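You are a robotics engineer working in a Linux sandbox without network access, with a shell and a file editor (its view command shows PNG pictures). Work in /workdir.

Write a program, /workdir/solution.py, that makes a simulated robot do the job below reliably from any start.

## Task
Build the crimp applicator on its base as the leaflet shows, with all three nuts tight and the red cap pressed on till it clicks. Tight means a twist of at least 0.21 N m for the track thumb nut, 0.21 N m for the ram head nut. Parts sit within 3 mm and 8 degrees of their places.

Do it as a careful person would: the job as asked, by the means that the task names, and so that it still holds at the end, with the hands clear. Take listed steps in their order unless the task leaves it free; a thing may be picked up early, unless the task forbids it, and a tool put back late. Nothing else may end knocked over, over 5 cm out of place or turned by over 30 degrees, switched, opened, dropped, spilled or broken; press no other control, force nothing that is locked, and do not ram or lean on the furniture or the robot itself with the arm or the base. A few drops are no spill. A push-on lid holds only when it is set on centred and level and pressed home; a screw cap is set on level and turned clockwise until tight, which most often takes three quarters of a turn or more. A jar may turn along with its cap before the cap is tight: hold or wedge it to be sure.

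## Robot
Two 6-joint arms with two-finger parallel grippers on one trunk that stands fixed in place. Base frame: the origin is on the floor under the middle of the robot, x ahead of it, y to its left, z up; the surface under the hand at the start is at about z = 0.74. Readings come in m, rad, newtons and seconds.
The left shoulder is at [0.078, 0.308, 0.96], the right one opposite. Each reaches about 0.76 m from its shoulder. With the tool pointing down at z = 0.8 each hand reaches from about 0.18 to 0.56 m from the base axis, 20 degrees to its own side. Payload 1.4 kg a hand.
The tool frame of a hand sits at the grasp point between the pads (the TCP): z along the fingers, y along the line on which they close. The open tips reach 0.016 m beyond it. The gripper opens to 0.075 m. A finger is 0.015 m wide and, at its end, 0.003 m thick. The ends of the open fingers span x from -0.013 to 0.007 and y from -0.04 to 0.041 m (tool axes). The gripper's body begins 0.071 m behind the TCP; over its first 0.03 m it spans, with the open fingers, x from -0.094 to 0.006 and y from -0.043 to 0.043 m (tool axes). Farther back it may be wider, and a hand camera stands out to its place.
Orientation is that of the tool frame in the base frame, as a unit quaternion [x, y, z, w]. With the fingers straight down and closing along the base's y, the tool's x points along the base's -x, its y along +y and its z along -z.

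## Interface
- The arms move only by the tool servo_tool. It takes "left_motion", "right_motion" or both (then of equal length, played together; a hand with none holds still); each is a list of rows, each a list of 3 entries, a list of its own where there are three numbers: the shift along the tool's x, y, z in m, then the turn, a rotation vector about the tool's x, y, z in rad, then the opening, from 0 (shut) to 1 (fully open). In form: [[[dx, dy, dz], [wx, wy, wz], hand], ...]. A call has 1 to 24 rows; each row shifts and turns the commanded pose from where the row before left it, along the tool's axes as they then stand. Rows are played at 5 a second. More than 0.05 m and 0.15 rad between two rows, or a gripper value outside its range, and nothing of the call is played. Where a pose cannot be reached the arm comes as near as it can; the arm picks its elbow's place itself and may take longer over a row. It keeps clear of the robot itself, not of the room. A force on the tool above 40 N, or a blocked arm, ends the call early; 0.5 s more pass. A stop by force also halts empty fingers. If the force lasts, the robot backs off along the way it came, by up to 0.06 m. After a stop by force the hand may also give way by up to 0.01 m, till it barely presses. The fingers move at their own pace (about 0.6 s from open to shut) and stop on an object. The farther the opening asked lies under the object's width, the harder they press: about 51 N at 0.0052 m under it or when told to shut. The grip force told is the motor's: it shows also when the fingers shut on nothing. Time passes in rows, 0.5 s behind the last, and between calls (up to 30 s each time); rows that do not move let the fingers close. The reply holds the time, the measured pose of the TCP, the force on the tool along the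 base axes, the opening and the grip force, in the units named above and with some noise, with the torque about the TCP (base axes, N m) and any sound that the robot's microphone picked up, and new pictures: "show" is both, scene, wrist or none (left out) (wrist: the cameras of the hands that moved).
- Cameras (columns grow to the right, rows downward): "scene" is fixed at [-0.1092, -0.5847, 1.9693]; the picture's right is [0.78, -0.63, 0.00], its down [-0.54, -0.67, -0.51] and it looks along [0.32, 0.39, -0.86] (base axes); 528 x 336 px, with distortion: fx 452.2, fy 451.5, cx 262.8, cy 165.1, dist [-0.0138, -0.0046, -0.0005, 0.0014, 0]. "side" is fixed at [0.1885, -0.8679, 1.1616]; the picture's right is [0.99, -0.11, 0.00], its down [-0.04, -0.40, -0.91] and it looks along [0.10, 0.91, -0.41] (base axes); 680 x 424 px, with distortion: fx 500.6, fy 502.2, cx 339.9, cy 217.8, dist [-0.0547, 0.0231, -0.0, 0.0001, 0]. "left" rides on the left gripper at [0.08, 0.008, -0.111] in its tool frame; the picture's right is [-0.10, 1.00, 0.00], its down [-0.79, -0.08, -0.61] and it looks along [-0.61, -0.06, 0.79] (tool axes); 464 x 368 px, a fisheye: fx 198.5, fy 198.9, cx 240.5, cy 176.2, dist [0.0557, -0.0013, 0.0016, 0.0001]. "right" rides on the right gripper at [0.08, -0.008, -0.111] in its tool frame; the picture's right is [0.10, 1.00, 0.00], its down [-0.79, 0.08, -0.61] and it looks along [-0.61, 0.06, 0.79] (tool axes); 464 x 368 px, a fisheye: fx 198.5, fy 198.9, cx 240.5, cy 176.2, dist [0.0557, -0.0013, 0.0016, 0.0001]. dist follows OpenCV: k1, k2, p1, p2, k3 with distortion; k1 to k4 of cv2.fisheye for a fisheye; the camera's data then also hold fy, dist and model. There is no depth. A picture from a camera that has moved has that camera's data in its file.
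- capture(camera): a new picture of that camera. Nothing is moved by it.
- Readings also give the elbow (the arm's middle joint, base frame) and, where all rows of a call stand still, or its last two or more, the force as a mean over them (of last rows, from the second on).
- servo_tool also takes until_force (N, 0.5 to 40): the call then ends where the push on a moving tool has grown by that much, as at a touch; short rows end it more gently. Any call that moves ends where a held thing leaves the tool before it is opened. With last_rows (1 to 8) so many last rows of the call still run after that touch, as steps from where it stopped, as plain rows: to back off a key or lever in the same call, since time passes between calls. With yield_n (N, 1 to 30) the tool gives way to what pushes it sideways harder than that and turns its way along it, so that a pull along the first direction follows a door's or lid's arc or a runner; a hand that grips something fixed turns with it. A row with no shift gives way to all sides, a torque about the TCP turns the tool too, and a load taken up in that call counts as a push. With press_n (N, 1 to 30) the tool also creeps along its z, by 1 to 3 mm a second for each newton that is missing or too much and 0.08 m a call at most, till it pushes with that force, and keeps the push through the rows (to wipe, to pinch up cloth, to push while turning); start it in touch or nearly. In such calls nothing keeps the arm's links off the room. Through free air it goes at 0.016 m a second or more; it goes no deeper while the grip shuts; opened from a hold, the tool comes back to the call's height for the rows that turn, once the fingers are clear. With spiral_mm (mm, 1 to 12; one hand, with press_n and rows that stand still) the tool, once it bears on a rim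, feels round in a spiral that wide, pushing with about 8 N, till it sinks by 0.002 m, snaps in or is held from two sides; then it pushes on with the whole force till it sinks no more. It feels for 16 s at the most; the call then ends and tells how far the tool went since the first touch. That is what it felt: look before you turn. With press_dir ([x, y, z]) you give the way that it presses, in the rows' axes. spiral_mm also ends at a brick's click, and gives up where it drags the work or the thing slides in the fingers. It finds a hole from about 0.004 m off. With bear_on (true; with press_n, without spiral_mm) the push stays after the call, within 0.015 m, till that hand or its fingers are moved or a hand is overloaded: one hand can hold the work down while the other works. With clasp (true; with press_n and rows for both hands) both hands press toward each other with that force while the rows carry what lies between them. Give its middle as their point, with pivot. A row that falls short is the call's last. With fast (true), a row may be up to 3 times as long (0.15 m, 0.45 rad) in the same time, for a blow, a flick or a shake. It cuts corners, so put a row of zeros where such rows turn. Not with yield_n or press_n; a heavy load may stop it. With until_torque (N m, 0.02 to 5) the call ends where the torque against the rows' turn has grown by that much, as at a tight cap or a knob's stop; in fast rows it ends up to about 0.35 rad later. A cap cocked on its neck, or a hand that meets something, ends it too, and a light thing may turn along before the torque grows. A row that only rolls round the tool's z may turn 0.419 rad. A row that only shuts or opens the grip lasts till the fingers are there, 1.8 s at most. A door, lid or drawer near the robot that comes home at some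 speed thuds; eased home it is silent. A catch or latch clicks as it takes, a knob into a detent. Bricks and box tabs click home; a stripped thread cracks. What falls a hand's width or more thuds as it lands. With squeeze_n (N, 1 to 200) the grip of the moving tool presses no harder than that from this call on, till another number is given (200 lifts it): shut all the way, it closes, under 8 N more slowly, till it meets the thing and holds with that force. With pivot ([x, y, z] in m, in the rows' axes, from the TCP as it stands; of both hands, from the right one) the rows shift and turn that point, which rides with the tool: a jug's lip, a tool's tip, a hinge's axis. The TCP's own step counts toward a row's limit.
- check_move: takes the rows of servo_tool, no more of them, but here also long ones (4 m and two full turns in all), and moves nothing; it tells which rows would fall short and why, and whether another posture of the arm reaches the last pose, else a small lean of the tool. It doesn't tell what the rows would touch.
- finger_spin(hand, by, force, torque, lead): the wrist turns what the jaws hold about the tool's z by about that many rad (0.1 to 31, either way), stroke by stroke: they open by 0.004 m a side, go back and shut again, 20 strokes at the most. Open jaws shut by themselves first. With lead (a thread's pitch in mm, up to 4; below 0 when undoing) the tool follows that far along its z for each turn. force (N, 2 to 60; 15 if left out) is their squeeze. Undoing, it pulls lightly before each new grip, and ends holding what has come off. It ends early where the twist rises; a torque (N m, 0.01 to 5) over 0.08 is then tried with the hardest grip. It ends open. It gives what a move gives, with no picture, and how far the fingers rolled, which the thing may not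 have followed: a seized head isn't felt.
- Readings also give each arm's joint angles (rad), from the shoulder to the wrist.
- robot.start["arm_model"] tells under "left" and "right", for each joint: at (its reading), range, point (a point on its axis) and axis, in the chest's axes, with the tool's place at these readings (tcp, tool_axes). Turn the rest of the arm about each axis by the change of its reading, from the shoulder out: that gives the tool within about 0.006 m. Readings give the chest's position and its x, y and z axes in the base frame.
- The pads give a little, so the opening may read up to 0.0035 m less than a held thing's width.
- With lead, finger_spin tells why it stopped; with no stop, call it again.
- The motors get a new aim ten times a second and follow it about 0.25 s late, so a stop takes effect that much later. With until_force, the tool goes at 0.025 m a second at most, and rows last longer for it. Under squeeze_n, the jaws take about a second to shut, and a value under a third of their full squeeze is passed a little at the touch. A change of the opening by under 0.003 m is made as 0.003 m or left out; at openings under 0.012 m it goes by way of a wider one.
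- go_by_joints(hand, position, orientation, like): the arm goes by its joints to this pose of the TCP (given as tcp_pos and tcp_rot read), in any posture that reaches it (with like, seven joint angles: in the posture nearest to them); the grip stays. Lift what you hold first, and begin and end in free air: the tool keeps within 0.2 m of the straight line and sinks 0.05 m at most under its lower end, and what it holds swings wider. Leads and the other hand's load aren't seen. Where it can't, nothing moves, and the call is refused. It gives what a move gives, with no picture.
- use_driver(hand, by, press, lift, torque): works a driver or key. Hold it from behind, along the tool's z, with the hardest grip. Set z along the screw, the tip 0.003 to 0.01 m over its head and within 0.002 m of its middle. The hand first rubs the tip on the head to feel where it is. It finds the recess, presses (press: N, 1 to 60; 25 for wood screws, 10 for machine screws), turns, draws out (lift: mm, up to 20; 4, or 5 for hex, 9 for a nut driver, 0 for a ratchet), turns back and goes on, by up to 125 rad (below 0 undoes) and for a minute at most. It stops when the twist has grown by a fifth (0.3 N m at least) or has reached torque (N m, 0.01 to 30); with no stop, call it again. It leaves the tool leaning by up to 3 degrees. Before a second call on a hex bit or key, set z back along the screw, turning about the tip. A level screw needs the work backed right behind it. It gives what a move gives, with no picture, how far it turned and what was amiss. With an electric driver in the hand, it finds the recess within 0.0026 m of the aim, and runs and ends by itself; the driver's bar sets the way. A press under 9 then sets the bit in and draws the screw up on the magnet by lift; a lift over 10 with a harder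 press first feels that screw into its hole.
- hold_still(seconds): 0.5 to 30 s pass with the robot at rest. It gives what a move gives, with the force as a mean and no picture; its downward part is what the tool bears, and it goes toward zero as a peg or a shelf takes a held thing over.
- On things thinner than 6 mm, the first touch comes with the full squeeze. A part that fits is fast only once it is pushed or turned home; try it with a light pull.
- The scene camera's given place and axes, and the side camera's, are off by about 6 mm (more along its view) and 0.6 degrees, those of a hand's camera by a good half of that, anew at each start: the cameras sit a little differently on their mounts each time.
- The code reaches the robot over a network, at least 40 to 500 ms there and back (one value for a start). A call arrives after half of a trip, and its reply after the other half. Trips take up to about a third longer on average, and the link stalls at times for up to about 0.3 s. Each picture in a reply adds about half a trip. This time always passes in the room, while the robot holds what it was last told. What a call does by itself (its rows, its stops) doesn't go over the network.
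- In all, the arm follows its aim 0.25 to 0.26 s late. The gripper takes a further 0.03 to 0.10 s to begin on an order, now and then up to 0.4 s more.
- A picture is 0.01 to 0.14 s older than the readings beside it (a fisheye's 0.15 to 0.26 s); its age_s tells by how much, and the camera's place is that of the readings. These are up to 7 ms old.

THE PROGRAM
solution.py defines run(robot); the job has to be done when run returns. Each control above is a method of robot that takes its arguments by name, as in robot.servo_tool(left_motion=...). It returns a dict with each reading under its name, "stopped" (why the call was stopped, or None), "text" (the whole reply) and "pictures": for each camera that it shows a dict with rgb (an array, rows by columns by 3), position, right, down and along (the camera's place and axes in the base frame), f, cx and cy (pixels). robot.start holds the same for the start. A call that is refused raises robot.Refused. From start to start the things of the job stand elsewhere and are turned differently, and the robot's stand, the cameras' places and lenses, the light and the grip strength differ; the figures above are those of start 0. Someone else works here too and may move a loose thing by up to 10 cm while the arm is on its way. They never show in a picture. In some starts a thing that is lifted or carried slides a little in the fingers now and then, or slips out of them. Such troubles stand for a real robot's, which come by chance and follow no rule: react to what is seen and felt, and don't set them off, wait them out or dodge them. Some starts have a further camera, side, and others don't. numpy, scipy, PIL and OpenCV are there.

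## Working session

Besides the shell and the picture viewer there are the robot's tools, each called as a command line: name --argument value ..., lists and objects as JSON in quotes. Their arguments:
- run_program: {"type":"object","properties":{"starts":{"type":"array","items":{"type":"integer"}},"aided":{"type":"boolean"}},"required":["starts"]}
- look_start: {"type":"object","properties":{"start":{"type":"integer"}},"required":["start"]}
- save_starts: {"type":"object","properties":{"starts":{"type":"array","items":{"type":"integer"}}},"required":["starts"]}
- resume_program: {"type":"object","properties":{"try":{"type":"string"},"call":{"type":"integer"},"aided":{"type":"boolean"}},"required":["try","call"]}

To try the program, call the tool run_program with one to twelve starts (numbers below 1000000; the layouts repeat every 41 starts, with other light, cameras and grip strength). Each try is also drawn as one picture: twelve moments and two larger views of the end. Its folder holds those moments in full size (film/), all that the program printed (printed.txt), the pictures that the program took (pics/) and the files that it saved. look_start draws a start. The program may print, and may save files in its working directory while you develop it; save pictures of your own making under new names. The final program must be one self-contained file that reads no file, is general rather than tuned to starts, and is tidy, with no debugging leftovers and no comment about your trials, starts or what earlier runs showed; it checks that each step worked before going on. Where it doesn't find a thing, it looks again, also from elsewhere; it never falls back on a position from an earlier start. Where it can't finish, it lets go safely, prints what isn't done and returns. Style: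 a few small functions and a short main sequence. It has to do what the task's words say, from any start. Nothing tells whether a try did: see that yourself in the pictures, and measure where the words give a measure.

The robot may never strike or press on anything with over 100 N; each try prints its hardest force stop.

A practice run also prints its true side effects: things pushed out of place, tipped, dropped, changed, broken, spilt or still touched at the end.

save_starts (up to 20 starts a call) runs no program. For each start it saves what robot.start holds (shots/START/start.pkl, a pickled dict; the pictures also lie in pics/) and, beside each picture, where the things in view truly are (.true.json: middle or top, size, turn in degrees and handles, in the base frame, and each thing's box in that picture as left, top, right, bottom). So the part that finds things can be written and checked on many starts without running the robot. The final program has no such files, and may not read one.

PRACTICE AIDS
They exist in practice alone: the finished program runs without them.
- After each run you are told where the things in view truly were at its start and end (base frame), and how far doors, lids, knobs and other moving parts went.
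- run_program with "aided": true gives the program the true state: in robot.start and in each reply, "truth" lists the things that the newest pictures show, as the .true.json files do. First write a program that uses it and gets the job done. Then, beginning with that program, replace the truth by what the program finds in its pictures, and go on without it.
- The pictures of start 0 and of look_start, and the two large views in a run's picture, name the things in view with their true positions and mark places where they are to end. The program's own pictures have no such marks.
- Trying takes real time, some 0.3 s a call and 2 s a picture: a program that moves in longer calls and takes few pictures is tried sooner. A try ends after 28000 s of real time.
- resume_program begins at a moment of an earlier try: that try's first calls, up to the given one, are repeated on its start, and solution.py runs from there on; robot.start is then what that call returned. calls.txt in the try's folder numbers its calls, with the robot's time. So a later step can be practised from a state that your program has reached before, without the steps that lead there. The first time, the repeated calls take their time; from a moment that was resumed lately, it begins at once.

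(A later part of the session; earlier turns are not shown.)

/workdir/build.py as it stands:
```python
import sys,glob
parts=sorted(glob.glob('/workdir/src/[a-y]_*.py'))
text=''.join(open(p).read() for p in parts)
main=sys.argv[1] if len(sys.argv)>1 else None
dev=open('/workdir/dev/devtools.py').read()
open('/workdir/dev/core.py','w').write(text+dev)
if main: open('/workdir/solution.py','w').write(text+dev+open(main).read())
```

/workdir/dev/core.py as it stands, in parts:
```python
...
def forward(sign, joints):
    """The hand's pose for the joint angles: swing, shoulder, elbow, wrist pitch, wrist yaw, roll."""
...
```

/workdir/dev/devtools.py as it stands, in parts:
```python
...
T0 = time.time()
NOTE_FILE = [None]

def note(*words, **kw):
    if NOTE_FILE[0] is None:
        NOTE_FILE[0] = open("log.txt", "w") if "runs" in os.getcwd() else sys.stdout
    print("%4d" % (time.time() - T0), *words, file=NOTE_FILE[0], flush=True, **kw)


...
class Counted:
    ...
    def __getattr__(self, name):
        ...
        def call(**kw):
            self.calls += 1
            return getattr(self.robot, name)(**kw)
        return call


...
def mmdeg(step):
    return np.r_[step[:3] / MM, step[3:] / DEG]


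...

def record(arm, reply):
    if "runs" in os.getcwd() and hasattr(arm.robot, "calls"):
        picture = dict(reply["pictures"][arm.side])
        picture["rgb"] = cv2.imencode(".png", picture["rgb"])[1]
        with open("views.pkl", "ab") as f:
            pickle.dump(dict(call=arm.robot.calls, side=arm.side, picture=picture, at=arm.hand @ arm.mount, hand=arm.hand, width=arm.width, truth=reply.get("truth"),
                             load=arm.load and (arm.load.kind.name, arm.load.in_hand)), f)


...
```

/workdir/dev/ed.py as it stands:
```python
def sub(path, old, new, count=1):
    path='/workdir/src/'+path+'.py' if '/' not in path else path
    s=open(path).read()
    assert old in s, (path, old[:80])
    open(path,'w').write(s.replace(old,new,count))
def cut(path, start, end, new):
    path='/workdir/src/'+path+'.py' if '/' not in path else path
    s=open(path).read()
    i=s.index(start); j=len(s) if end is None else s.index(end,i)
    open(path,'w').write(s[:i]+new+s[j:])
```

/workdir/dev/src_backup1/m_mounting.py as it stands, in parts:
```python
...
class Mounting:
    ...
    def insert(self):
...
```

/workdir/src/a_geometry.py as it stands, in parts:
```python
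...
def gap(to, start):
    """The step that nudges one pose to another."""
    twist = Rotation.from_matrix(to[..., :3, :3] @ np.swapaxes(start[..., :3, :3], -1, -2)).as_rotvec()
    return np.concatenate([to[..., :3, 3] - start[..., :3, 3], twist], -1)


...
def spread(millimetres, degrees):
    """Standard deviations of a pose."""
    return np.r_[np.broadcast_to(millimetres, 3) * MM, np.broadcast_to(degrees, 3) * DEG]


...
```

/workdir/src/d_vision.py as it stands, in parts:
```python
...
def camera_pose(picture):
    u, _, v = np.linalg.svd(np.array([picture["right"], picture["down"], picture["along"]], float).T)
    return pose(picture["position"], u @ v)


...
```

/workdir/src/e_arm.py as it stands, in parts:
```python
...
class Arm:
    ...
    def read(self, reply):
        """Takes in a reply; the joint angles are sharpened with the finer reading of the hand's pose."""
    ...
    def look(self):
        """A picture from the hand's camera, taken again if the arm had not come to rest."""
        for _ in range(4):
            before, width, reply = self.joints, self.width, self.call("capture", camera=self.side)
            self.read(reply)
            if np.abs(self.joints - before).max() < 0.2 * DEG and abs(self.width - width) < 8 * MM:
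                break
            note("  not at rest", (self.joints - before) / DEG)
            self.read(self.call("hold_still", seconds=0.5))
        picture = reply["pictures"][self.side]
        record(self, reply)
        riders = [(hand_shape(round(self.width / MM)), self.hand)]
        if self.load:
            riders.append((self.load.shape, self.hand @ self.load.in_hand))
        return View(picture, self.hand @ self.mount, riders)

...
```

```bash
        return kind in HOMES and norm(kind.centre(at) - kind.centre(self.boards[1] @ HOMES[kind])) < 6 * MM

    def lift(self, part):
        """How far the part has to be raised to be clear of what it lies in or on."""
        pins = [(step.entry + 4) * MM + TABLE_Z - part.at[2, 3] for step in STEPS
                if step.kind is part.kind and norm((self.base @ step.seat - part.at)[:2, 3]) < 6 * MM]
        return max([part.kind.lift * MM if self.at_home(part.kind, part.at) else 30 * MM] + pins)

    def times_missed(self, kind, at):
        """How often a close look has not borne out a part of this kind there."""
        return sum(other is kind and norm(centre - kind.centre(at)) < 12 * MM for other, centre in self.misses)

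    def call_on(self, arm):
        """Gets the other arm out of this one's way."""
        park(self.other(arm), self.obstacles(self.other(arm)))

    def see_base(self, view):
        """The base's pose as this view has it."""
        found = fit(BASE, self.base, [view], spread(2, 0.5), self.applicator()[1:], MEDIUM, view_error=spread(0.02, 0.01))
        if found.support < 0.35:
            note("  base first", round(found.support, 2), found.count, mmdeg(gap(found.at, self.base)))
            again = best_fit(BASE, self.base, [view], np.diag(spread(3, 0.5)), self.applicator()[1:], 8, spread(0.02, 0.01))
            found = max(found, again, key=lambda found: found.support)
        note("  base", round(found.support, 2), found.count, mmdeg(gap(found.at, self.base)))
        if found.support < 0.24:
            show(view, BASE, found.at)
            raise Surprise("the base is not where it was")
        return found.at

    def find_base(self, arm):
        self.call_on(arm)
        found = on_table(search_base(arm, self.obstacles(arm), self.seated, [self.base])[1].at)
        if np.abs(gap(found, self.base) / spread(3, 1)).max() > 1:
            note("base moved", mmdeg(gap(found, self.base)))
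            self.base = found
E
python - <<'E'
import sys; sys.path.insert(0,'/workdir/dev')
from ed import *
sub('b_models','''# Where parts stand''','''LEFT_KINDS = (BUSH, LEVER, SPACER, CAP, TRACK, GUIDE, WASHER, THUMB_NUT)
# Where parts stand''')
sub('j_looking','things, 18 * MM) >= 18 * MM]','things, 0.028) >= 0.028]')
cut('j_looking','def look_at(',None,'''def look_at(arm, bench, target, eyes=(), without=None, size=15 * MM):
    arm.travel(vantage(arm, bench, target, eyes, without, size), bench.obstacles(arm), OPENING)
    return arm.look()


def survey_postures(arm, bench, count, views):
    """Postures high over this arm's half of the table, from which the camera best sees what the views have not."""
    xs, ys = np.meshgrid(np.arange(-0.24, 0.16, 0.022), np.arange(-0.03, 0.5 if views else 0.46, 0.022))
    points = carry(bench.first_base, np.c_[xs.ravel(), -arm.sign * ys.ravel(), np.full(xs.size, 0.012)])
    screens = placed_planes([thing for thing in bench.things()[3:] if np.ptp(thing[0].bounds, axis=0)[2] > 0.03])
    hands = lookouts(arm.sign)
    cameras = hands @ arm.mount
    keep = (cameras[:, 2, 2] < -0.7) & (cameras[:, 2, 3] < TABLE_Z + 0.27) & (arm.sign * hands[:, 1, 3] < 0.03)
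    keep[keep] = carry(hands[keep], hand_with_camera(75).vertices)[..., 2].min(1) > TABLE_Z + 0.135
    hands = bench.dice.permutation(hands[keep])[:400]
    hands = hands[clearance(hand_with_camera(75), hands, bench.obstacles(arm), 0.02) >= 0.02]
    hands = hands[joint_room(arm.joints_for(hands)) > 0.03]
    hands = np.concatenate([[view.at @ inverse(arm.mount) for view in views], hands]) if views else hands
    eyes = (hands @ arm.mount)[:, :3, 3]
    shown = np.array([arm.would_see(hand[None], points)[0] & ~hidden(eye, points, screens, -4 * MM) for hand, eye in zip(hands, eyes)])
    worth = shown * np.minimum((0.2 / norm(points - eyes[:, None])) ** 3, 0.5)
    unseen, chosen = np.ones(len(points)), []
    for number in range(len(views) + count):
        chosen.append(number if number < len(views) else (worth @ unseen ** 2).argmax())
        unseen *= 1 - worth[chosen[-1]]
        worth = worth * np.minimum(norm(eyes - eyes[chosen[-1]]) / 0.1, 1)[:, None] if number >= len(views) else worth
    return shortest_tour(arm.joints, list(arm.joints_for(hands[chosen[len(views):]])))


def look_round(bench, arm, count, views):
    """Adds pictures of this arm's half of the table to the views."""
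    bench.call_on(arm)
    for number, joints in enumerate(survey_postures(arm, bench, count, views)):
        arm.travel(joints, bench.obstacles(arm) + [(CLUTTER, bench.first_base)] * (number > 0), OPENING)
        views.append(arm.look())


def survey(bench):
    """Finds the boards and all loose parts afresh, and looks again for those that are not clearly seen."""
    sides = [], []
    for side, board in enumerate((LEFT_BOARD, RACK)):
        look_round(bench, bench.arms[side], 7, sides[side])
        found = find_board(sides[side], board, bench.boards[side], bench.applicator())
        note("board", found.support, mmdeg(gap(found.at, bench.boards[side])))
        bench.boards[side] = found.at
    tall = [part for part in bench.loose if part.kind in (GUARD, WIRE_CRIMPER, INSULATION_CRIMPER)]
    for part in bench.loose:
        part.at, part.merit = bench.boards[1] @ HOMES[part.kind] if part in tall else part.at, 0
    locate(bench, sum(sides, []), tall, 0.02)
    locate(bench, sum(sides, []), [part for part in bench.loose if part.merit < 0.4], 0.34)
    note_parts(bench)
    doubtful = [part for part in bench.loose if part.merit < 0.45 or bench.times_missed(part.kind, part.at)]
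    if doubtful:
        for side in (1, 0):
            look_round(bench, bench.arms[side], 4, sides[side])
        locate(bench, sum(sides, []), doubtful, 0.6)
        note_parts(bench, doubtful)
    bench.stale = False


def levelled(bench, kind, at):
    """The nearest pose in which the part lies in one of its ways on the table, a board or the base's plate."""
    ups = products(kind.rests, kind.alike)[:, 2, :3] @ at[:3, :3].T
    up, middle = ups[ups[:, 2].argmax()], pose(kind.centre(at))
    flat = nudged(middle, np.r_[0, 0, 0, unit(np.cross(up, UP)) * angle_between(up, UP)]) @ inverse(middle) @ at
    return raised(flat, TABLE_Z + floor_heights(bench, kind.centre(flat)[None])[0] - carry(flat, kind.shape.vertices)[:, 2].min())


def recognise(bench, part, views):
    """The fit that the close views bear out best among the part's ways to lie, and whether it is level in that one."""
    kind, choices = part.kind, []
    for merit, _, guess in hypotheses(bench, views, [part], 20 * MM, 2)[:4] + [(0.8 * part.merit, kind, part.at)]:
        if bench.at_home(kind, guess):
            ways = [(guess, spread((2, 2, 0.5), 1.5), True)]
        else:
            ways = [(levelled(bench, kind, guess), spread((3, 3, 0.5), (0.4, 0.4, 8)), True), (guess, spread(3, 8), False)]
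        for at, doubt, level in ways:
            found = fit(kind.shape, at, views, doubt, bench.things(part), WIDE, view_error=SURVEY_ERROR)
            choices.append((found.support * found.count / (found.count + 10) * (1 if level else 0.85) + 0.25 * merit, found, level))
    note("  choices", [(round(c[0], 2), round(c[1].support, 2), "L" if c[2] else "f", int(np.arccos(np.clip(c[1].at[2, 2], -1, 1)) / DEG)) for c in sorted(choices, key=lambda c: -c[0])[:5]])
    return max(choices, key=lambda choice: choice[0])[1:]


def examine(bench, part, attempt):
    """Looks at the part from near by and from two sides, to learn just how it lies."""
    arm, views = bench.arms[int(part.centre[1] < bench.base[1, 3])], []
    bench.call_on(arm)
    for _ in range(2):
        views.append(look_at(arm, bench, part.centre, [view.eye for view in views], part, min(part.kind.size / 2, 0.035)))
    found, level = recognise(bench, part, views)
    moved = norm(part.kind.centre(found.at) - part.centre)
    side = bench.arms.index(arm)
    board = fit((LEFT_BOARD, RACK)[side], bench.boards[side], views, spread((2, 2, 0.1), (0.05, 0.05, 0.7)), bench.applicator() + bench.lying(), view_error=SURVEY_ERROR)
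    note("  examined", part.kind.name, "%.2f" % found.support, found.count, "moved %.1f" % (moved / MM), level, "board %.2f" % board.support, board.count, truth_note(bench, arm, part.kind, found.at))
    for view in views:
        show(view, part.shape, found.at)
    if found.support < 0.3 - 0.02 * attempt:
        bench.misses.append((part.kind, part.centre))
        raise Surprise(f"the {part.kind.name} is not where it was")
    part.at, part.level = found.at, level
    if moved > 12 * MM and not attempt:
        raise Surprise(f"the {part.kind.name} has moved")
''')
sub('h_finding','''    found = hypotheses(bench, views, parts, radius, 5)
''','''    found = hypotheses(bench, views, parts, radius, 5) if parts else []
''')
sub('g_bench','''self.seated, self.misses, self.stale = [], [], True''','''self.seated, self.misses, self.stale, self.dice = [], [], True, np.random.default_rng(0)''')
# ---- planning
sub('i_planning','''    def like(self, arm, grasp):''','''    def best(self):
        """The arm and the grasp that suit this pose best."""
        while True:
            arm, grasp = np.unravel_index((self.least + grasps(self.kind)[2]).argmin(), self.least.shape)
            if not np.isfinite(self.least[arm, grasp]):
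                raise Trouble(f"no hand gets at the {self.kind.name}")
            if not self.check(grasp):
                return arm, grasp

    def like(self, arm, grasp):''')
sub('i_planning','''def plan(bench, part, step):
    """The first move of the best way to get the part to its place."""
    kind, things = part.kind, bench.things(part)
    holds, widths, own = grasps(kind)
''','''def plan(bench, part, step, whim=0):
    """The first move of the best way to get the part to its place; the more whim, the likelier another way."""
    kind, things = part.kind, bench.things(part)
    holds, widths, own = grasps(kind)
    own = own + whim * np.repeat(bench.dice.uniform(size=len(own) // 4), 4)
''')
sub('i_planning','TAKING_SLACK, kind.lift * MM),','TAKING_SLACK, bench.lift(part)),')
sub('i_planning','''    travel = (step.entry + HOVER - step.place[2]) * MM
''','')
sub('i_planning','LEAVING_SLACK, travel)]','LEAVING_SLACK, step.descent)]')
sub('i_planning','''HOVER = 14
''','')
sub('b_models','''@dataclass(eq=False)
class Step:''','''HOVER = 14


@dataclass(eq=False)
class Step:''')
sub('b_models','''        return shift(*np.array(self.place) * MM)
''','''        return shift(*np.array(self.place) * MM)

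    @property
    def descent(self):
        return (self.entry + HOVER - self.place[2]) * MM
''')
open('/workdir/src/i_planning.py','a').write('''

def handiest(bench, arm, poses, slack, lift):
    """The number of the pose to which the arm can best bring the part as it holds it, or None."""
    hands = poses @ inverse(arm.load.in_hand)
    costs = posture_costs(arm, hands, lift)
    costs[carry(hands, hand_with_camera(round((arm.width + slack) / MM)).vertices)[..., 2].min(1) < TABLE_Z - MM] = np.inf
    some = np.argsort(costs)[:min(np.isfinite(costs).sum(), 60)]
    costs = costs[some] + squeeze_costs(hands[some], arm.width + slack, bench.floor()[:1], bench.things(), lift)
    return some[costs.argmin()] if np.isfinite(costs).any() else None
''')
E
cat > /workdir/src/l_handling.py <<'E'


# ---------------------------------------------------------------- taking parts and setting them down

STAND_OFF = 32 * MM
FARTHEST_BASE = 0.545


def fit_held(arm, view, others, swing=1.0):
    """Measures where the held part is in the hand; it may have slid or swung between the pads."""
    part, pads = arm.load, arm.hand @ shift(z=FINGER_TIP - 4 * MM)
    at, swing = arm.hand @ part.in_hand, max(swing, 1 if part.kind.size < 0.065 else 3)
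    steps = swayed(at, pads, spread((1.5, 0.4, 0.7), (0.7, swing, 0.7)))
    found = best_fit(part.shape, at, [view], steps, others, 3, spread(0.15, 0.05))
    if found.support < 0.42:
        slid = best_fit(part.shape, at, [view], swayed(at, pads, spread((4, 0.5, 3), (1, 7, 1.5))), others, 16, spread(0.15, 0.05))
        note("  slid?", round(found.support, 2), round(slid.support, 2), mmdeg(gap(inverse(arm.hand) @ slid.at, part.in_hand)))
        found = slid if slid.support > 1.25 * found.support + 0.02 else found
    note("  held", round(found.support, 2), found.count, mmdeg(gap(inverse(arm.hand) @ found.at, part.in_hand)))
    part.in_hand = inverse(arm.hand) @ found.at
    return found


def stand_off(bench, arm, hand, width):
    """Brings the hand to where it can go straight on to the pose, and returns the camera's view from there."""
    bench.call_on(arm)
    joints = arm.joints_for(hand @ shift(z=-STAND_OFF))
    joints = joints if joint_room(joints) > 0 else arm.joints_for(raised(hand, 0.03))
    roomy = (wide for wide in (0.045, 0.032) if wide > width and arm.bulk(joints[None], bench.things(), wide)[0] > 7 * MM)
    arm.travel(joints, bench.obstacles(arm), next(roomy, width))
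    return arm.look()


def pinch(arm, goal, width):
    """From the stand-off: goes to the pose and shuts the fingers on something of that width."""
    arm.glide(goal @ shift(z=-0.022), grip=(width + TAKING_SLACK) / OPENING, rest=1)
    for _ in range(3):
        arm.glide(goal, pace=5 * MM, rest=1 + (_ == 0))
        miss = gap(inverse(goal) @ arm.hand, np.eye(4))
        note("   reach", mmdeg(miss), arm.force)
        if norm(miss[:3] * [1, 0.6, 1]) < 1.7 * MM:
            break
    arm.open_to(0, rest=1)
    note("  shut", mmdeg(gap(inverse(goal) @ arm.hand, np.eye(4))), "width %.1f of %.1f" % (arm.width / MM, width / MM))
    if not -3.5 * MM < arm.width - width < 1.5 * MM:
        arm.open_to(max(width, arm.width) + TAKING_SLACK, rest=1)
        back_off(arm)
        raise Trouble("the fingers missed their hold")


def take(bench, part, move, attempt):
    arm, lift = move.arm, bench.lift(part)
    view = stand_off(bench, arm, part.at @ move.hold, move.width + TAKING_SLACK)
    doubt = spread((2, 2, 1), (0.3, 0.3, 2)) if part.level else spread((2, 2, 1.2), 2.5)
    found = best_fit(part.shape, part.at, [view], swayed(part.at, pose(part.centre), doubt), bench.things(part))
    note("  hover", round(found.support, 2), found.count, mmdeg(gap(found.at, part.at)))
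    show(view, part.shape, found.at)
    if found.support < 0.24 - 0.04 * attempt:
        raise Trouble(f"the {part.kind.name} is not under the hand")
    goal = found.at @ move.hold
    pinch(arm, goal, move.width)
    part.in_hand = nudged(np.eye(4), gap(inverse(arm.hand) @ goal, np.eye(4)) * [1, 0, 1, 0, 1, 0]) @ inverse(move.hold)
    bench.loose.remove(part)
    arm.load = part
    view = arm.look()
    fit_held(arm, view, bench.things(), 1 if part.level else 4)
    show(view, part.shape, arm.hand @ part.in_hand)
    start = arm.hand
    arm.glide(raised(start, lift + 6 * MM), pace=8 * MM, free=False, rest=1)
    note("  lifted", mmdeg(gap(arm.hand, start)), arm.force, "w %.1f" % (arm.width / MM))


def back_off(arm):
    try:
        path = arm.straight(arm.hand, arm.hand @ shift(z=-STAND_OFF), 8 * MM)
    except Trouble:
        path = arm.between(arm.joints, arm.exits(arm.joints)[0], 8 * MM)
    arm.follow(path, free=False, rest=1)


def let_go(arm, slack):
    """Eases off, opens the fingers by the slack and draws them back."""
    arm.send([arm.joints + arm.droop] * 2, [arm.grip, (arm.width + 1 * MM + slack) / OPENING], rest=0)
    arm.read(arm.reply)
    arm.load = None
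    back_off(arm)


def set_down(bench, arm, at):
    part = arm.load
    part.at = at
    arm.travel(arm.joints_for(raised(at, bench.lift(part)) @ inverse(part.in_hand)), bench.obstacles(arm))
    view = arm.look()
    fit_held(arm, view, [])
    show(view, part.shape, arm.hand @ part.in_hand)
    goal = at @ inverse(part.in_hand)
    arm.glide(goal, pace=4 * MM, free=False, rest=0)
    arm.bear(arm.joints_for(goal), -2.0 * UP)
    note("  set down", mmdeg(gap(arm.hand, goal)), arm.force)
    part.at = pose(gap(arm.hand, goal)[:3] * [1, 1, 0]) @ at
    bench.loose.append(part)
    let_go(arm, TAKING_SLACK)


def set_aside(bench, arm):
    """Puts the held part on a free spot, or else back where it was."""
    part = arm.load
    poses = products(pose(free_spots(bench, part)), ROUND, part.kind.resting(np.zeros(3), np.array(part.kind.rests)), part.kind.alike[::2])
    best = handiest(bench, arm, poses, TAKING_SLACK, 30 * MM) if len(poses) else None
    set_down(bench, arm, part.at if best is None else poses[best])


def draw_base_near(bench):
    """Slides the base by its tower to where the hands reach all of it."""
    kind = Kind("base", BASE, UPRIGHT[None], (UPRIGHT,), [((*TOWER, TOWER_TOP - 8), "y", 52, 0)])
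    station = Station(bench, kind, bench.base, bench.things(), TAKING_SLACK, 10 * MM)
    side, grasp = station.best()
    arm, hold, width = bench.arms[side], grasps(kind)[0][grasp], grasps(kind)[1][grasp]
    pinch(arm, bench.see_base(stand_off(bench, arm, bench.base @ hold, width + TAKING_SLACK)) @ hold, width)
    start, goal = arm.hand, shift(FARTHEST_BASE - bench.base[0, 3]) @ arm.hand
    for force in (12, 17, 22, 27):
        path = arm.straight(arm.hand, goal, 4 * MM)
        arm.follow(path, free=False, push=arm.strain(path[-1], np.array([-force, 0, 0])))
        note("  drawn", mmdeg(gap(arm.hand, start)), arm.force)
        if arm.hand[0, 3] < goal[0, 3] + 3 * MM:
            break
    bench.base = on_table(arm.hand @ inverse(start) @ bench.base)
    let_go(arm, TAKING_SLACK)
    bench.find_base(arm)
E
python - <<'E'
import sys; sys.path.insert(0,'/workdir/dev')
from ed import *
sub('m_mounting','''        held = fit_held(arm, view, [(BASE, self.base)])
        show(view, self.part.shape, arm.hand @ self.part.in_hand, [(BASE, self.base)])
''','''        others = [(shape, self.base @ inverse(self.bench.base) @ at) for shape, at in self.bench.applicator()]
        if self.step.entry >= RAM_TOP:
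            seat = self.base @ RAM_STEP.seat
            found = fit(RAM.shape, seat, [view], spread((0.4, 0.4, 0.3), (0.5, 0.5, 1.3)), [each for each in others if each[0] is not RAM.shape])
            note("  ram", round(found.support, 2), found.count, mmdeg(gap(found.at, seat)))
            self.base = found.at @ inverse(RAM_STEP.seat) if found.support > 0.3 else self.base
        fit_held(arm, view, others)
        show(view, self.part.shape, arm.hand @ self.part.in_hand, [(BASE, self.base)])
''')
sub('b_models','''Step(HEAD_NUT, (*TOWER, 122), RAM_STUD_TOP)]''','''Step(HEAD_NUT, (*TOWER, 122), RAM_STUD_TOP)]
RAM_STEP = next(step for step in STEPS if step.kind is RAM)''')
sub('m_mounting','for count in range(1, 9):','for count in range(1, 8):')
cut('m_mounting','    def lower(',None,'''    def lower(self):
        """Takes the part down to its seat, shaking it past what it catches on."""
        arm, seat, offset = self.arm, self.step.place[2], self.offset
        for attempt in range(3):
            path = arm.straight(self.hand_for(self.height, offset), self.hand_for(max(seat, self.height - 8 * attempt) if attempt else seat, offset), 4 * MM)
            if attempt == 0:
                arm.follow(path, free=False, rest=0)
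            arm.bear(path[-1], -(4.0 + 2 * attempt) * UP, shake=attempt)
            note("  lower", self.offset / (MM, MM, DEG), "h %.1f" % (self.height - seat), "F", arm.force)
            if self.height < seat + 2.5:
                return

    def press_home(self):
        """Pushes ever harder till the part is heard to snap on."""
        for force in (5, 8, 11, 15, 19, 24):
            if "snap" not in self.arm.heard:
                self.arm.bear(self.arm.joints_for(self.hand_for(self.step.place[2], self.offset)), -force * UP)
                note("  press", force, self.offset / (MM, MM, DEG), "h %.1f" % (self.height - self.step.place[2]), "F", self.arm.force)
        if "snap" not in self.arm.heard:
            raise Trouble(f"the {self.part.kind.name} does not click")

    def come_over(self):
        """Brings the part over its place, by way of a look from above all that stands on the base."""
        arm, hover = self.arm, self.step.entry + HOVER
        rise = max(carry(at, shape.vertices)[:, 2].max() for shape, at in self.bench.applicator()) - TABLE_Z - hover * MM
        self.bench.call_on(arm)
        if rise > 0:
            arm.travel(arm.exits(arm.joints_for(self.hand_for(hover)))[int(rise > 0.02)], self.bench.obstacles(arm))
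            self.measure()
        arm.travel(arm.joints_for(self.hand_for(hover)), self.bench.obstacles(arm))

    def go_up(self):
        with contextlib.suppress(Trouble):
            self.arm.glide(raised(self.arm.hand, (self.step.entry + HOVER - self.height) * MM), pace=5 * MM, free=False)

    def run(self):
        self.arm.heard = ""
        self.come_over()
        try:
            for attempt in range(3):
                if attempt:
                    self.go_up()
                    self.arm.glide(self.hand_for(self.step.entry + HOVER), pace=5 * MM)
                self.measure()
                if self.enter():
                    break
            else:
                raise Trouble(f"the {self.part.kind.name} does not go in")
            if self.part.kind is CAP:
                self.press_home()
            elif self.part.kind not in NUTS:
                with contextlib.suppress(Trouble):
                    self.lower()
        except Trouble:
            self.go_up()
            raise
        self.bench.seated.append(self.step)
        let_go(self.arm, LEAVING_SLACK)


def seat_fits(bench, step, view):
    """How well the view shows the part in its seat, and its best fit anywhere higher on its pins or in its slot."""
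    base = bench.see_base(view)
    seat, others = base @ step.seat, [(shape, base @ inverse(bench.base) @ at) for shape, at in bench.applicator(step)]
    fits = [fit(step.kind.shape, raised(seat, height * MM), [view], spread((0.4, 0.4, 1), (1.5, 1.5, 1.5)), others, (3, 2, 2, 1.5, 1.5))
            for height in np.arange(0, step.entry - step.place[2] + 4, 3)]
    high = max((each for each in fits if gap(each.at, seat)[2] > 2.8 * MM), key=lambda each: each.support)
    note("  seat %.2f" % fits[0].support, fits[0].count, mmdeg(gap(fits[0].at, seat)), "high %.2f" % high.support, mmdeg(gap(high.at, seat)))
    show(view, step.kind.shape, fits[0].at)
    return fits[0].support, high


def check_seat(bench, arm, step):
    """Makes sure by the camera that the part sits in its place; if it does not, it counts as loose again."""
    views = [arm.look()]
    low, high = seat_fits(bench, step, views[0])
    if low > max(0.3, high.support):
        return
    centre, lows, highs = step.kind.centre(bench.base @ step.seat), [low], [high]
    for _ in range(2):
        views.append(look_at(arm, bench, centre, [view.eye for view in views], step))
        low, high = seat_fits(bench, step, views[-1])
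        lows.append(low)
        highs.append(high)
    high = max(highs, key=lambda each: each.support)
    caught = np.mean([each.support for each in highs]) > max(np.mean(lows) + 0.06, 0.28)
    if caught or max(lows) < 0.18:
        bench.seated.remove(step)
        bench.loose.append(Part(step.kind, high.at, float(caught), level=False))
        raise (Trouble if caught else Surprise)(f"the {step.kind.name} is not in its seat")
''')
sub('b_models','''LEFT_KINDS =''','''NUTS = (THUMB_NUT, HEAD_NUT)
LEFT_KINDS =''')
E
cat > /workdir/src/n_screwing.py <<'E'


# ---------------------------------------------------------------- screwing a nut down

SNUG, TIGHT = 0.18, 0.36
THREAD_TURNS, PITCH = 6.2, 1 * MM
STROKE_SLACK = 11 * MM


def widest_stroke(bench, step):
    """The arm, the hold and the two ends of the widest turn that a hand can give the seated nut."""
    station = Station(bench, step.kind, bench.base @ step.seat, bench.things(step), STROKE_SLACK, 10 * MM)
    holds, _, own = grasps(step.kind)
    choices, best = np.flatnonzero(np.arange(len(own)) // len(TILTS) == 1), (np.inf,)
    for grasp in choices:
        station.check(grasp)
    for side, grasp, first, count in itertools.product((0, 1), choices, range(len(ROUND)), range(2, 15)):
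        if np.isfinite(station.costs[side, grasp, first]):
            cost = 40 / (count - 1) + station.costs[side, grasp, (first + np.arange(count)) % len(ROUND)].max() / 3
            if cost < best[0]:
                best = cost, bench.arms[side], holds[grasp], first * 15 * DEG, (first + count - 1) * 15 * DEG
    if len(best) == 1:
        raise Trouble(f"no hand can turn the {step.kind.name}")
    return best[1:]


def screw(bench, step):
    """Turns the nut down stroke by stroke till it twice withstands the twist for tight. Returns the arm that did it."""
    arm, hold, low, high = widest_stroke(bench, step)
    note("screw", arm.side, low / DEG, high / DEG, "tilt", np.arccos(-hold[2, 2]) / DEG)
    width = grasps(step.kind)[1][0]
    wide = (width + STROKE_SLACK) / OPENING
    view = stand_off(bench, arm, bench.base @ step.seat @ turn("z", high) @ hold, width + STROKE_SLACK)
    seat = bench.see_base(view) @ step.seat
    show(view, step.kind.shape, seat)
    turns, stops, now = 0.0, 0, high

    def hands(angles):
        return raised(seat, 0.6 * PITCH * max(THREAD_TURNS - 1 - turns, 0) * (stops == 0)) @ turn("z", angles) @ hold

    def arc(start, end, pace, force=0.0):
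        path = arm.joints_for(hands(np.linspace(start, end, int(abs(end - start) / pace) + 2)))
        return path[1:] + arm.droop + FRICTION * np.sign(np.diff(path, axis=0)) + [arm.strain(joints, -force * UP) for joints in path[1:]]

    arm.glide(hands(high), pace=6 * MM, grip=wide)
    try:
        while stops < 3 and turns < THREAD_TURNS + 3:
            back = arc(now, high, 0.4)
            arm.send([backward(arm.sign, arm.aim), *back, back[-1], back[-1]], [wide] * (len(back) + 2) + [0], 0, fast=True)
            arm.read(arm.reply)
            gripped = arm.width
            if abs(arm.width - width) > 4 * MM:
                raise Trouble(f"the {step.kind.name} is not between the fingers")
            if stops:
                played = arm.send(arc(high, max(low, high - 1.2), 0.06, 2), rest=0, until_torque=TIGHT)
            else:
                played = arm.send(arc(high, low, 0.4, 2), rest=0, fast=True, until_torque=SNUG)
            arm.read(arm.reply)
            now = (low + high) / 2 + heading(inverse(seat @ turn("z", (low + high) / 2)) @ arm.hand @ inverse(hold))
            turns += (high - now) / (2 * np.pi)
            stops = 0 if played else stops + ("torque" in arm.stop)
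            note("   stroke %.0f total %.2f" % ((high - now) / DEG, turns), stops, (inverse(seat) @ arm.hand @ inverse(hold))[:3, 3] / MM, "w %.1f" % (gripped / MM), arm.force)
    finally:
        arm.open_to(width + STROKE_SLACK, rest=1)
        back_off(arm)
    if stops < 3:
        raise Trouble(f"the {step.kind.name} does not come tight")
    return arm
E
cat > /workdir/src/p_job.py <<'E'


# ---------------------------------------------------------------- the job

ATTEMPTS = 8


def fetch(bench, step, attempt):
    """Takes the step's part, setting it down and taking it anew as needed. Returns the arm and the part's spin."""
    for _ in range(6):
        parts = sorted((part for part in bench.loose if part.kind is step.kind and part.merit), key=lambda part: -part.merit)
        if not parts:
            raise Surprise(f"the {step.kind.name} is not to be seen")
        part = parts[attempt // 2 % len(parts)]
        examine(bench, part, attempt)
        move = plan(bench, part, step, whim=attempt // 2)
        take(bench, part, move, attempt)
        if move.stopover is None:
            return move.arm, move.spin
        set_down(bench, move.arm, move.stopover)
    raise Trouble(f"the {step.kind.name} does not come to lie as it should")


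def notice_drops(bench):
    for arm in bench.arms:
        if arm.load and arm.width < 2 * MM:
            arm.load.at, arm.load.merit, bench.stale = on_table(arm.hand), 0, True
            bench.loose.append(arm.load)
            arm.load = None


def put_in(bench, step, attempt):
    """Brings the step's part into its place from wherever it is. Returns the arm that did it."""
    arm = next((arm for arm in bench.arms if arm.load), None)
    if arm:
        if bench.stale:
            bench.find_base(arm)
            fit_held(arm, arm.look(), [], swing=5)
        best = handiest(bench, arm, raised(bench.base @ step.seat, 2 * MM) @ step.kind.alike, LEAVING_SLACK, step.descent)
        if best is not None and attempt % 3:
            Mounting(bench, arm, step, step.kind.alike[best]).run()
            return arm
        set_aside(bench, arm)
    if bench.stale:
        bench.find_base(bench.arms[0])
        survey(bench)
    if bench.base[0, 3] > FARTHEST_BASE + 8 * MM and RAM_STEP not in bench.seated and attempt < 4:
        draw_base_near(bench)
    arm, spin = fetch(bench, step, attempt)
    Mounting(bench, arm, step, spin).run()
    return arm


def carry_out(bench, step):
    """Does one line of the leaflet, and tries again after whatever goes wrong."""
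    for attempt in range(ATTEMPTS):
        note("STEP", STEPS.index(step), step.kind.name, "attempt", attempt)
        try:
            if step not in bench.seated:
                arm = put_in(bench, step, attempt)
            else:
                arm = bench.arms[step.place[1] < 0]
                bench.find_base(arm)
            if step.kind in NUTS:
                arm = screw(bench, step)
            return check_seat(bench, arm, step)
        except Trouble as trouble:
            note("TROUBLE", trouble)
            print(f"{step.kind.name}: {trouble}")
            bench.stale |= isinstance(trouble, Surprise)
            notice_drops(bench)
    raise Trouble(f"gave up on the {step.kind.name}")


def leave(bench):
    """Puts down what a hand still holds and takes both hands clear."""
    for arm in bench.arms:
        with contextlib.suppress(Trouble):
            if arm.load:
                set_aside(bench, arm)
        with contextlib.suppress(Trouble):
            park(arm, bench.obstacles(arm))
E
cd /workdir; python - <<'E'
import sys; sys.path.insert(0,'/workdir/dev')
from ed import *
p='/workdir/dev/devtools.py'
cut(p,'def checkpoint(','def mmdeg(','''def checkpoint(name, bench):
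    robot = bench.arms[0].robot
    state = dict(calls=robot.calls, pics=getattr(robot, "pics", None) or {s: robot.start["pictures"][s] for s in ("left", "right")}, arms=[{k: v for k, v in a.__dict__.items() if k not in ("robot", "reply", "load", "sight")} for a in bench.arms],
                 base=bench.base, first_base=bench.first_base, boards=bench.boards, loose=[(p.kind.name, p.at, p.merit) for p in bench.loose],
                 seated=[STEPS.index(s) for s in bench.seated], stale=bench.stale)
    if state["pics"]["left"]["rgb"].size > 10:
        state["pics"] = {s: dict(p, rgb=np.zeros_like(p["rgb"])[:1, :1], shape=p["rgb"].shape) for s, p in state["pics"].items()}
    pickle.dump(state, open(f"cp_{name}.pkl", "wb"))
    note("CHECKPOINT", name, robot.calls)


def restore(robot, path):
    state = pickle.load(open(path, "rb")) if isinstance(path, str) else path
    robot = Counted(robot, state["calls"])
    robot.pics = state.get("pics") or {s: pickle.load(open("/workdir/shots/37/start.pkl", "rb"))["pictures"][s] for s in ("left", "right")}
    arms = []
    for d in state["arms"]:
        a = Arm.__new__(Arm); a.heard = ""; a.__dict__.update(d, robot=robot, load=None, reply=robot.start); arms.append(a)
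        pic = robot.pics[a.side]
        a.sight = View(dict(pic, rgb=np.zeros(pic.get("shape", pic["rgb"].shape), np.uint8)), a.told_mount)
    bench = Bench(arms, state["first_base"])
    kinds = {s.kind.name: s.kind for s in STEPS}
    bench.base, bench.boards, bench.stale = state["base"], state["boards"], state.get("stale", False)
    bench.loose = [Part(kinds[n], at, *(rest or [1.0])) for n, at, *rest in state["loose"]]
    bench.seated = [STEPS[i] for i in state["seated"]]
    return bench


def note_parts(bench, parts=None):
    note("parts", " | ".join("%s %.2f %s t%.0f" % (p.kind.name, p.merit, str((carry(inverse(bench.first_base), p.centre)[:2] / MM).round().astype(int).tolist()).replace(" ", ""),
                                                    np.arccos(np.clip(p.at[2, 2], -1, 1)) / DEG) for p in parts or bench.loose))


def truth_note(bench, arm, kind, at):
    same = [t for t in arm.reply.get("truth") or [] if kind.name.split()[-1] in t["name"] and kind.name.split()[0] in t["name"]]
    if not same:
        return ""
    t = min(same, key=lambda t: norm(np.array(t["centre"]) - kind.centre(at)))
    return "TRUTH d %s tilt %s/%.0f" % (((kind.centre(at) - t["centre"]) / MM).round(1), t.get("tilt"), np.arccos(np.clip(at[2, 2], -1, 1)) / DEG)


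''')
E
cat > dev/main.py <<'E'


def run(robot):
    robot = Counted(robot)
    pickle.dump(robot.start.get("truth"), open("truth.pkl", "wb"))
    arms = [Arm(robot, "left"), Arm(robot, "right")]
    bench = Bench(arms, calibrate(arms))
    checkpoint("start", bench)
    work(bench)


def work(bench, last=20):
    try:
        for number, step in enumerate(STEPS[:last]):
            if step not in bench.seated:
                carry_out(bench, step)
                checkpoint(str(number), bench)
        print("done")
    except Trouble as trouble:
        print("NOT DONE", trouble)
    leave(bench)
    note("END")
E
sed 's/    work(bench)/    work(bench, 4)/' dev/main.py > dev/x10.py; python build.py dev/x10.py; python -c "import solution"; python -m pyflakes solution.py 2>&1 | head
```

```text
python3.13: No module named pyflakes
```

```bash
cd /workdir; python - <<'E'
import sys; sys.path.insert(0,'/workdir/dev')
from ed import *
sub('/workdir/dev/devtools.py','''            self.calls += 1
''','''            self.calls += 1
            if time.time() - T0 > LIMIT[0] or os.path.exists("/workdir/STOP"):
                raise SystemExit("time limit")
''')
sub('/workdir/dev/devtools.py','NOTE_FILE = [None]','NOTE_FILE, LIMIT = [None], [1900]')
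E
python build.py dev/x10.py
```

```text
(no output)
```

run_program --starts '[4,30]' --aided true

```text
start 4: the program crashed; ended at 12 s after 6 calls; force stops 0; side effects: none; picture: runs/035_start4/film.png
truly, at the start (base frame, m): applicator base middle [0.432, 0.125, 0.778], turned -91.0 degrees; track spacer middle [0.289, 0.376, 0.756], turned -154.0 degrees; drag washer middle [0.345, 0.36, 0.752], turned -90.0 degrees; track spacer middle [0.269, 0.327, 0.756], turned -12.0 degrees; drag washer middle [0.323, 0.265, 0.749], turned -67.0 degrees; feed track middle [0.255, 0.456, 0.753], turned 175.0 degrees; strip guide middle [0.36, 0.455, 0.752], turned -90.0 degrees; pivot bush middle [0.477, 0.36, 0.754], turned -90.0 degrees; feed lever middle [0.455, 0.509, 0.753], turned 44.0 degrees; applicator ram middle [0.436, -0.075, 0.8], turned -90.0 degrees; wire anvil middle [0.359, 0.0, 0.749], turned 92.0 degrees; wire crimper middle [0.477, -0.165, 0.779], turned -90.0 degrees; insulation anvil middle [0.265, -0.178, 0.761], turned 60.0 degrees; insulation crimper middle [0.477, -0.235, 0.779], turned -90.0 degrees; wire dial middle [0.264, -0.073, 0.753], turned -17.0 degrees; insulation dial middle [0.316, -0.135, 0.753], turned 56.0 degrees
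truly, at the end (base frame, m): applicator base middle [0.432, 0.125, 0.778], turned -91.0 degrees; track spacer middle [0.289, 0.376, 0.756], turned -154.0 degrees; drag washer middle [0.345, 0.36, 0.752], turned -90.0 degrees; track spacer middle [0.269, 0.327, 0.756], turned -12.0 degrees; drag washer middle [0.323, 0.265, 0.749], turned -67.0 degrees; feed track middle [0.255, 0.456, 0.753], turned 175.0 degrees; strip guide middle [0.36, 0.455, 0.752], turned -90.0 degrees; pivot bush middle [0.477, 0.36, 0.754], turned -90.0 degrees; feed lever middle [0.455, 0.509, 0.753], turned 44.0 degrees; applicator ram middle [0.436, -0.075, 0.8], turned -90.0 degrees; wire anvil middle [0.359, 0.0, 0.749], turned 92.0 degrees; wire crimper middle [0.477, -0.165, 0.779], turned -90.0 degrees; insulation anvil middle [0.265, -0.178, 0.761], turned 60.0 degrees; insulation crimper middle [0.477, -0.235, 0.779], turned -90.0 degrees; wire dial middle [0.264, -0.073, 0.753], turned -17.0 degrees; insulation dial middle [0.316, -0.135, 0.753], turned 56.0 degrees
Traceback (most recent call last):
  File "solution.py", line 2411, in run
    bench = Bench(arms, calibrate(arms))
                        ~~~~~~~~~^^^^^^
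  File "solution.py", line 1142, in calibrate
    view, found = search_base(arm, room)
                  ~~~~~~~~~~~^^^^^^^^^^^
  File "solution.py", line 1122, in search_base
    view = arm.look()
  File "solution.py", line 837, in look
    self.read(reply)
    ~~~~~~~~~^^^^^^^
  File "solution.py", line 767, in read
    angles = np.array(reply[self.side + "_joint angles"])[[0, 1, 3, 4, 5, 6]] - [0, 0, 0, 0, np.pi / 2, 0]
                      ~~~~~^^^^^^^^^^^^^^^^^^^^^^^^^^^^^
KeyError: 'left_joint angles'

start 30: the program crashed; ended at 11 s after 6 calls; force stops 0; side effects: none; picture: runs/035_start30/film.png
truly, at the start (base frame, m): applicator base middle [0.585, -0.03, 0.778], turned -90.0 degrees; track spacer middle [0.391, 0.21, 0.752], turned 65.0 degrees; drag washer middle [0.495, 0.21, 0.752], turned -90.0 degrees; track spacer middle [0.447, 0.098, 0.75], turned 4.0 degrees; drag washer middle [0.568, 0.344, 0.752], turned 107.0 degrees; feed track middle [0.44, 0.305, 0.753], turned -90.0 degrees; strip guide middle [0.51, 0.305, 0.752], turned -90.0 degrees; pivot bush middle [0.63, 0.174, 0.754], turned -171.0 degrees; feed lever middle [0.531, 0.388, 0.75], turned 179.0 degrees; applicator ram middle [0.586, -0.225, 0.8], turned -90.0 degrees; wire anvil middle [0.412, -0.191, 0.761], turned 33.0 degrees; wire crimper middle [0.627, -0.315, 0.779], turned -90.0 degrees; insulation anvil middle [0.378, -0.432, 0.753], turned -110.0 degrees; insulation crimper middle [0.627, -0.385, 0.779], turned -90.0 degrees; wire dial middle [0.497, -0.181, 0.753], turned -32.0 degrees; insulation dial middle [0.482, -0.299, 0.753], turned 116.0 degrees
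truly, at the end (base frame, m): applicator base middle [0.585, -0.03, 0.778], turned -90.0 degrees; track spacer middle [0.391, 0.21, 0.752], turned 65.0 degrees; drag washer middle [0.495, 0.21, 0.752], turned -90.0 degrees; track spacer middle [0.447, 0.098, 0.75], turned 4.0 degrees; drag washer middle [0.568, 0.344, 0.752], turned 107.0 degrees; feed track middle [0.44, 0.305, 0.753], turned -90.0 degrees; strip guide middle [0.51, 0.305, 0.752], turned -90.0 degrees; pivot bush middle [0.63, 0.174, 0.754], turned -171.0 degrees; feed lever middle [0.531, 0.388, 0.75], turned 179.0 degrees; applicator ram middle [0.586, -0.225, 0.8], turned -90.0 degrees; wire anvil middle [0.412, -0.191, 0.761], turned 33.0 degrees; wire crimper middle [0.627, -0.315, 0.779], turned -90.0 degrees; insulation anvil middle [0.378, -0.432, 0.753], turned -110.0 degrees; insulation crimper middle [0.627, -0.385, 0.779], turned -90.0 degrees; wire dial middle [0.497, -0.181, 0.753], turned -32.0 degrees; insulation dial middle [0.482, -0.299, 0.753], turned 116.0 degrees
Traceback (most recent call last):
  File "solution.py", line 2411, in run
    bench = Bench(arms, calibrate(arms))
                        ~~~~~~~~~^^^^^^
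  File "solution.py", line 1142, in calibrate
    view, found = search_base(arm, room)
                  ~~~~~~~~~~~^^^^^^^^^^^
  File "solution.py", line 1122, in search_base
    view = arm.look()
  File "solution.py", line 837, in look
    self.read(reply)
    ~~~~~~~~~^^^^^^^
  File "solution.py", line 767, in read
    angles = np.array(reply[self.side + "_joint angles"])[[0, 1, 3, 4, 5, 6]] - [0, 0, 0, 0, np.pi / 2, 0]
                      ~~~~~^^^^^^^^^^^^^^^^^^^^^^^^^^^^^
KeyError: 'left_joint angles'
```

```bash
cd /workdir; python - <<'E'
import sys; sys.path.insert(0,'/workdir/dev')
from ed import *
cut('e_arm','        for _ in range(4):\n            before, width','        record(self, reply)','''        for _ in range(4):
            reply = self.call("capture", camera=self.side)
            picture = reply["pictures"][self.side]
            drift = gap(camera_pose(picture), forward(self.sign, self.joints) @ self.told_mount)
            if np.abs(drift / spread(1, 0.3)).max() < 1:
                break
            note("  not at rest", mmdeg(drift))
            self.read(self.call("hold_still", seconds=0.5))
''')
sub('e_arm','''        record(self, reply)
''','''        record(self, reply)
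''')
p='/workdir/dev/devtools.py'
sub(p,'''def record(arm, reply):
''','''def record(arm, reply):
    arm.truth = reply.get("truth")
''')
sub(p,'arm.reply.get("truth") or []','getattr(arm, "truth", None) or []')
E
python build.py dev/x10.py
```

```text
(no output)
```

run_program --starts '[4,30]' --aided true

```text
start 4: the program ran to its end; ended at 915 s after 628 calls; force stops 0; side effects: none; picture: runs/036_start4/film.png
truly, at the start (base frame, m): applicator base middle [0.432, 0.125, 0.778], turned -91.0 degrees; track spacer middle [0.289, 0.376, 0.756], turned -154.0 degrees; drag washer middle [0.345, 0.36, 0.752], turned -90.0 degrees; track spacer middle [0.269, 0.327, 0.756], turned -12.0 degrees; drag washer middle [0.323, 0.265, 0.749], turned -67.0 degrees; feed track middle [0.255, 0.456, 0.753], turned 175.0 degrees; strip guide middle [0.36, 0.455, 0.752], turned -90.0 degrees; pivot bush middle [0.477, 0.36, 0.754], turned -90.0 degrees; feed lever middle [0.455, 0.509, 0.753], turned 44.0 degrees; applicator ram middle [0.436, -0.075, 0.8], turned -90.0 degrees; wire anvil middle [0.359, 0.0, 0.749], turned 92.0 degrees; wire crimper middle [0.477, -0.165, 0.779], turned -90.0 degrees; insulation anvil middle [0.265, -0.178, 0.761], turned 60.0 degrees; insulation crimper middle [0.477, -0.235, 0.779], turned -90.0 degrees; wire dial middle [0.264, -0.073, 0.753], turned -17.0 degrees; insulation dial middle [0.316, -0.135, 0.753], turned 56.0 degrees
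truly, at the end (base frame, m): applicator base middle [0.432, 0.125, 0.778], turned -91.0 degrees; track spacer middle [0.289, 0.376, 0.756], turned -154.0 degrees; drag washer middle [0.345, 0.36, 0.752], turned -90.0 degrees; track spacer middle [0.269, 0.327, 0.756], turned -12.0 degrees; drag washer middle [0.323, 0.265, 0.749], turned -67.0 degrees; feed track middle [0.255, 0.456, 0.753], turned 175.0 degrees; strip guide middle [0.36, 0.455, 0.752], turned -90.0 degrees; pivot bush middle [0.469, 0.194, 0.764], turned 73.0 degrees; feed lever middle [0.468, 0.168, 0.775], turned -91.0 degrees; applicator ram middle [0.436, -0.075, 0.8], turned -90.0 degrees; wire anvil middle [0.428, 0.075, 0.773], turned 89.0 degrees; wire crimper middle [0.477, -0.165, 0.779], turned -90.0 degrees; insulation anvil middle [0.406, 0.075, 0.773], turned 88.0 degrees; insulation crimper middle [0.477, -0.235, 0.779], turned -90.0 degrees; wire dial middle [0.264, -0.073, 0.753], turned -17.0 degrees; insulation dial middle [0.316, -0.135, 0.753], turned 56.0 degrees
insulation anvil: the insulation anvil is not in its seat
insulation anvil: the insulation anvil is not in its seat
insulation anvil: the base is not where it was
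done

start 30: the program ran to its end; ended at 1060 s after 609 calls; force stops 1, the hardest at 40 N; side effects: ap anvil wire on the floor; ap head on the floor; oddments tray was pushed out of place; picture: runs/036_start30/film.png
truly, at the start (base frame, m): applicator base middle [0.585, -0.03, 0.778], turned -90.0 degrees; track spacer middle [0.391, 0.21, 0.752], turned 65.0 degrees; drag washer middle [0.495, 0.21, 0.752], turned -90.0 degrees; track spacer middle [0.447, 0.098, 0.75], turned 4.0 degrees; drag washer middle [0.568, 0.344, 0.752], turned 107.0 degrees; feed track middle [0.44, 0.305, 0.753], turned -90.0 degrees; strip guide middle [0.51, 0.305, 0.752], turned -90.0 degrees; pivot bush middle [0.63, 0.174, 0.754], turned -171.0 degrees; feed lever middle [0.531, 0.388, 0.75], turned 179.0 degrees; applicator ram middle [0.586, -0.225, 0.8], turned -90.0 degrees; wire anvil middle [0.412, -0.191, 0.761], turned 33.0 degrees; wire crimper middle [0.627, -0.315, 0.779], turned -90.0 degrees; insulation anvil middle [0.378, -0.432, 0.753], turned -110.0 degrees; insulation crimper middle [0.627, -0.385, 0.779], turned -90.0 degrees; wire dial middle [0.497, -0.181, 0.753], turned -32.0 degrees; insulation dial middle [0.482, -0.299, 0.753], turned 116.0 degrees
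truly, at the end (base frame, m): applicator base middle [0.414, -0.314, 0.787], turned -119.0 degrees; track spacer middle [0.391, 0.21, 0.752], turned 65.0 degrees; drag washer middle [0.495, 0.21, 0.752], turned -90.0 degrees; track spacer middle [0.447, 0.098, 0.75], turned 4.0 degrees; drag washer middle [0.568, 0.344, 0.752], turned 107.0 degrees; feed track middle [0.44, 0.305, 0.753], turned -90.0 degrees; strip guide middle [0.51, 0.305, 0.752], turned -90.0 degrees; pivot bush middle [0.481, -0.27, 0.777], turned 138.0 degrees; feed lever middle [0.531, 0.388, 0.749], turned 180.0 degrees; applicator ram middle [0.541, -0.395, 0.799], turned -84.0 degrees; wire anvil middle [0.193, -0.459, 0.004], turned 157.0 degrees; wire crimper middle [0.593, -0.48, 0.779], turned -84.0 degrees; insulation anvil middle [0.355, -0.441, 0.753], turned -84.0 degrees; insulation crimper middle [0.601, -0.549, 0.779], turned -84.0 degrees; wire dial middle [0.439, -0.397, 0.754], turned -19.0 degrees; insulation dial middle [0.447, -0.477, 0.753], turned 122.0 degrees
wire anvil: the right arm was stopped
wire anvil: the right arm was stopped
wire anvil: the right arm was stopped
wire anvil: the wire anvil is not where it was
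wire anvil: the fingers missed their hold
wire anvil: the wire anvil is not where it was
wire anvil: the wire anvil is not where it was
wire anvil: the fingers missed their hold
NOT DONE gave up on the wire anvil
```

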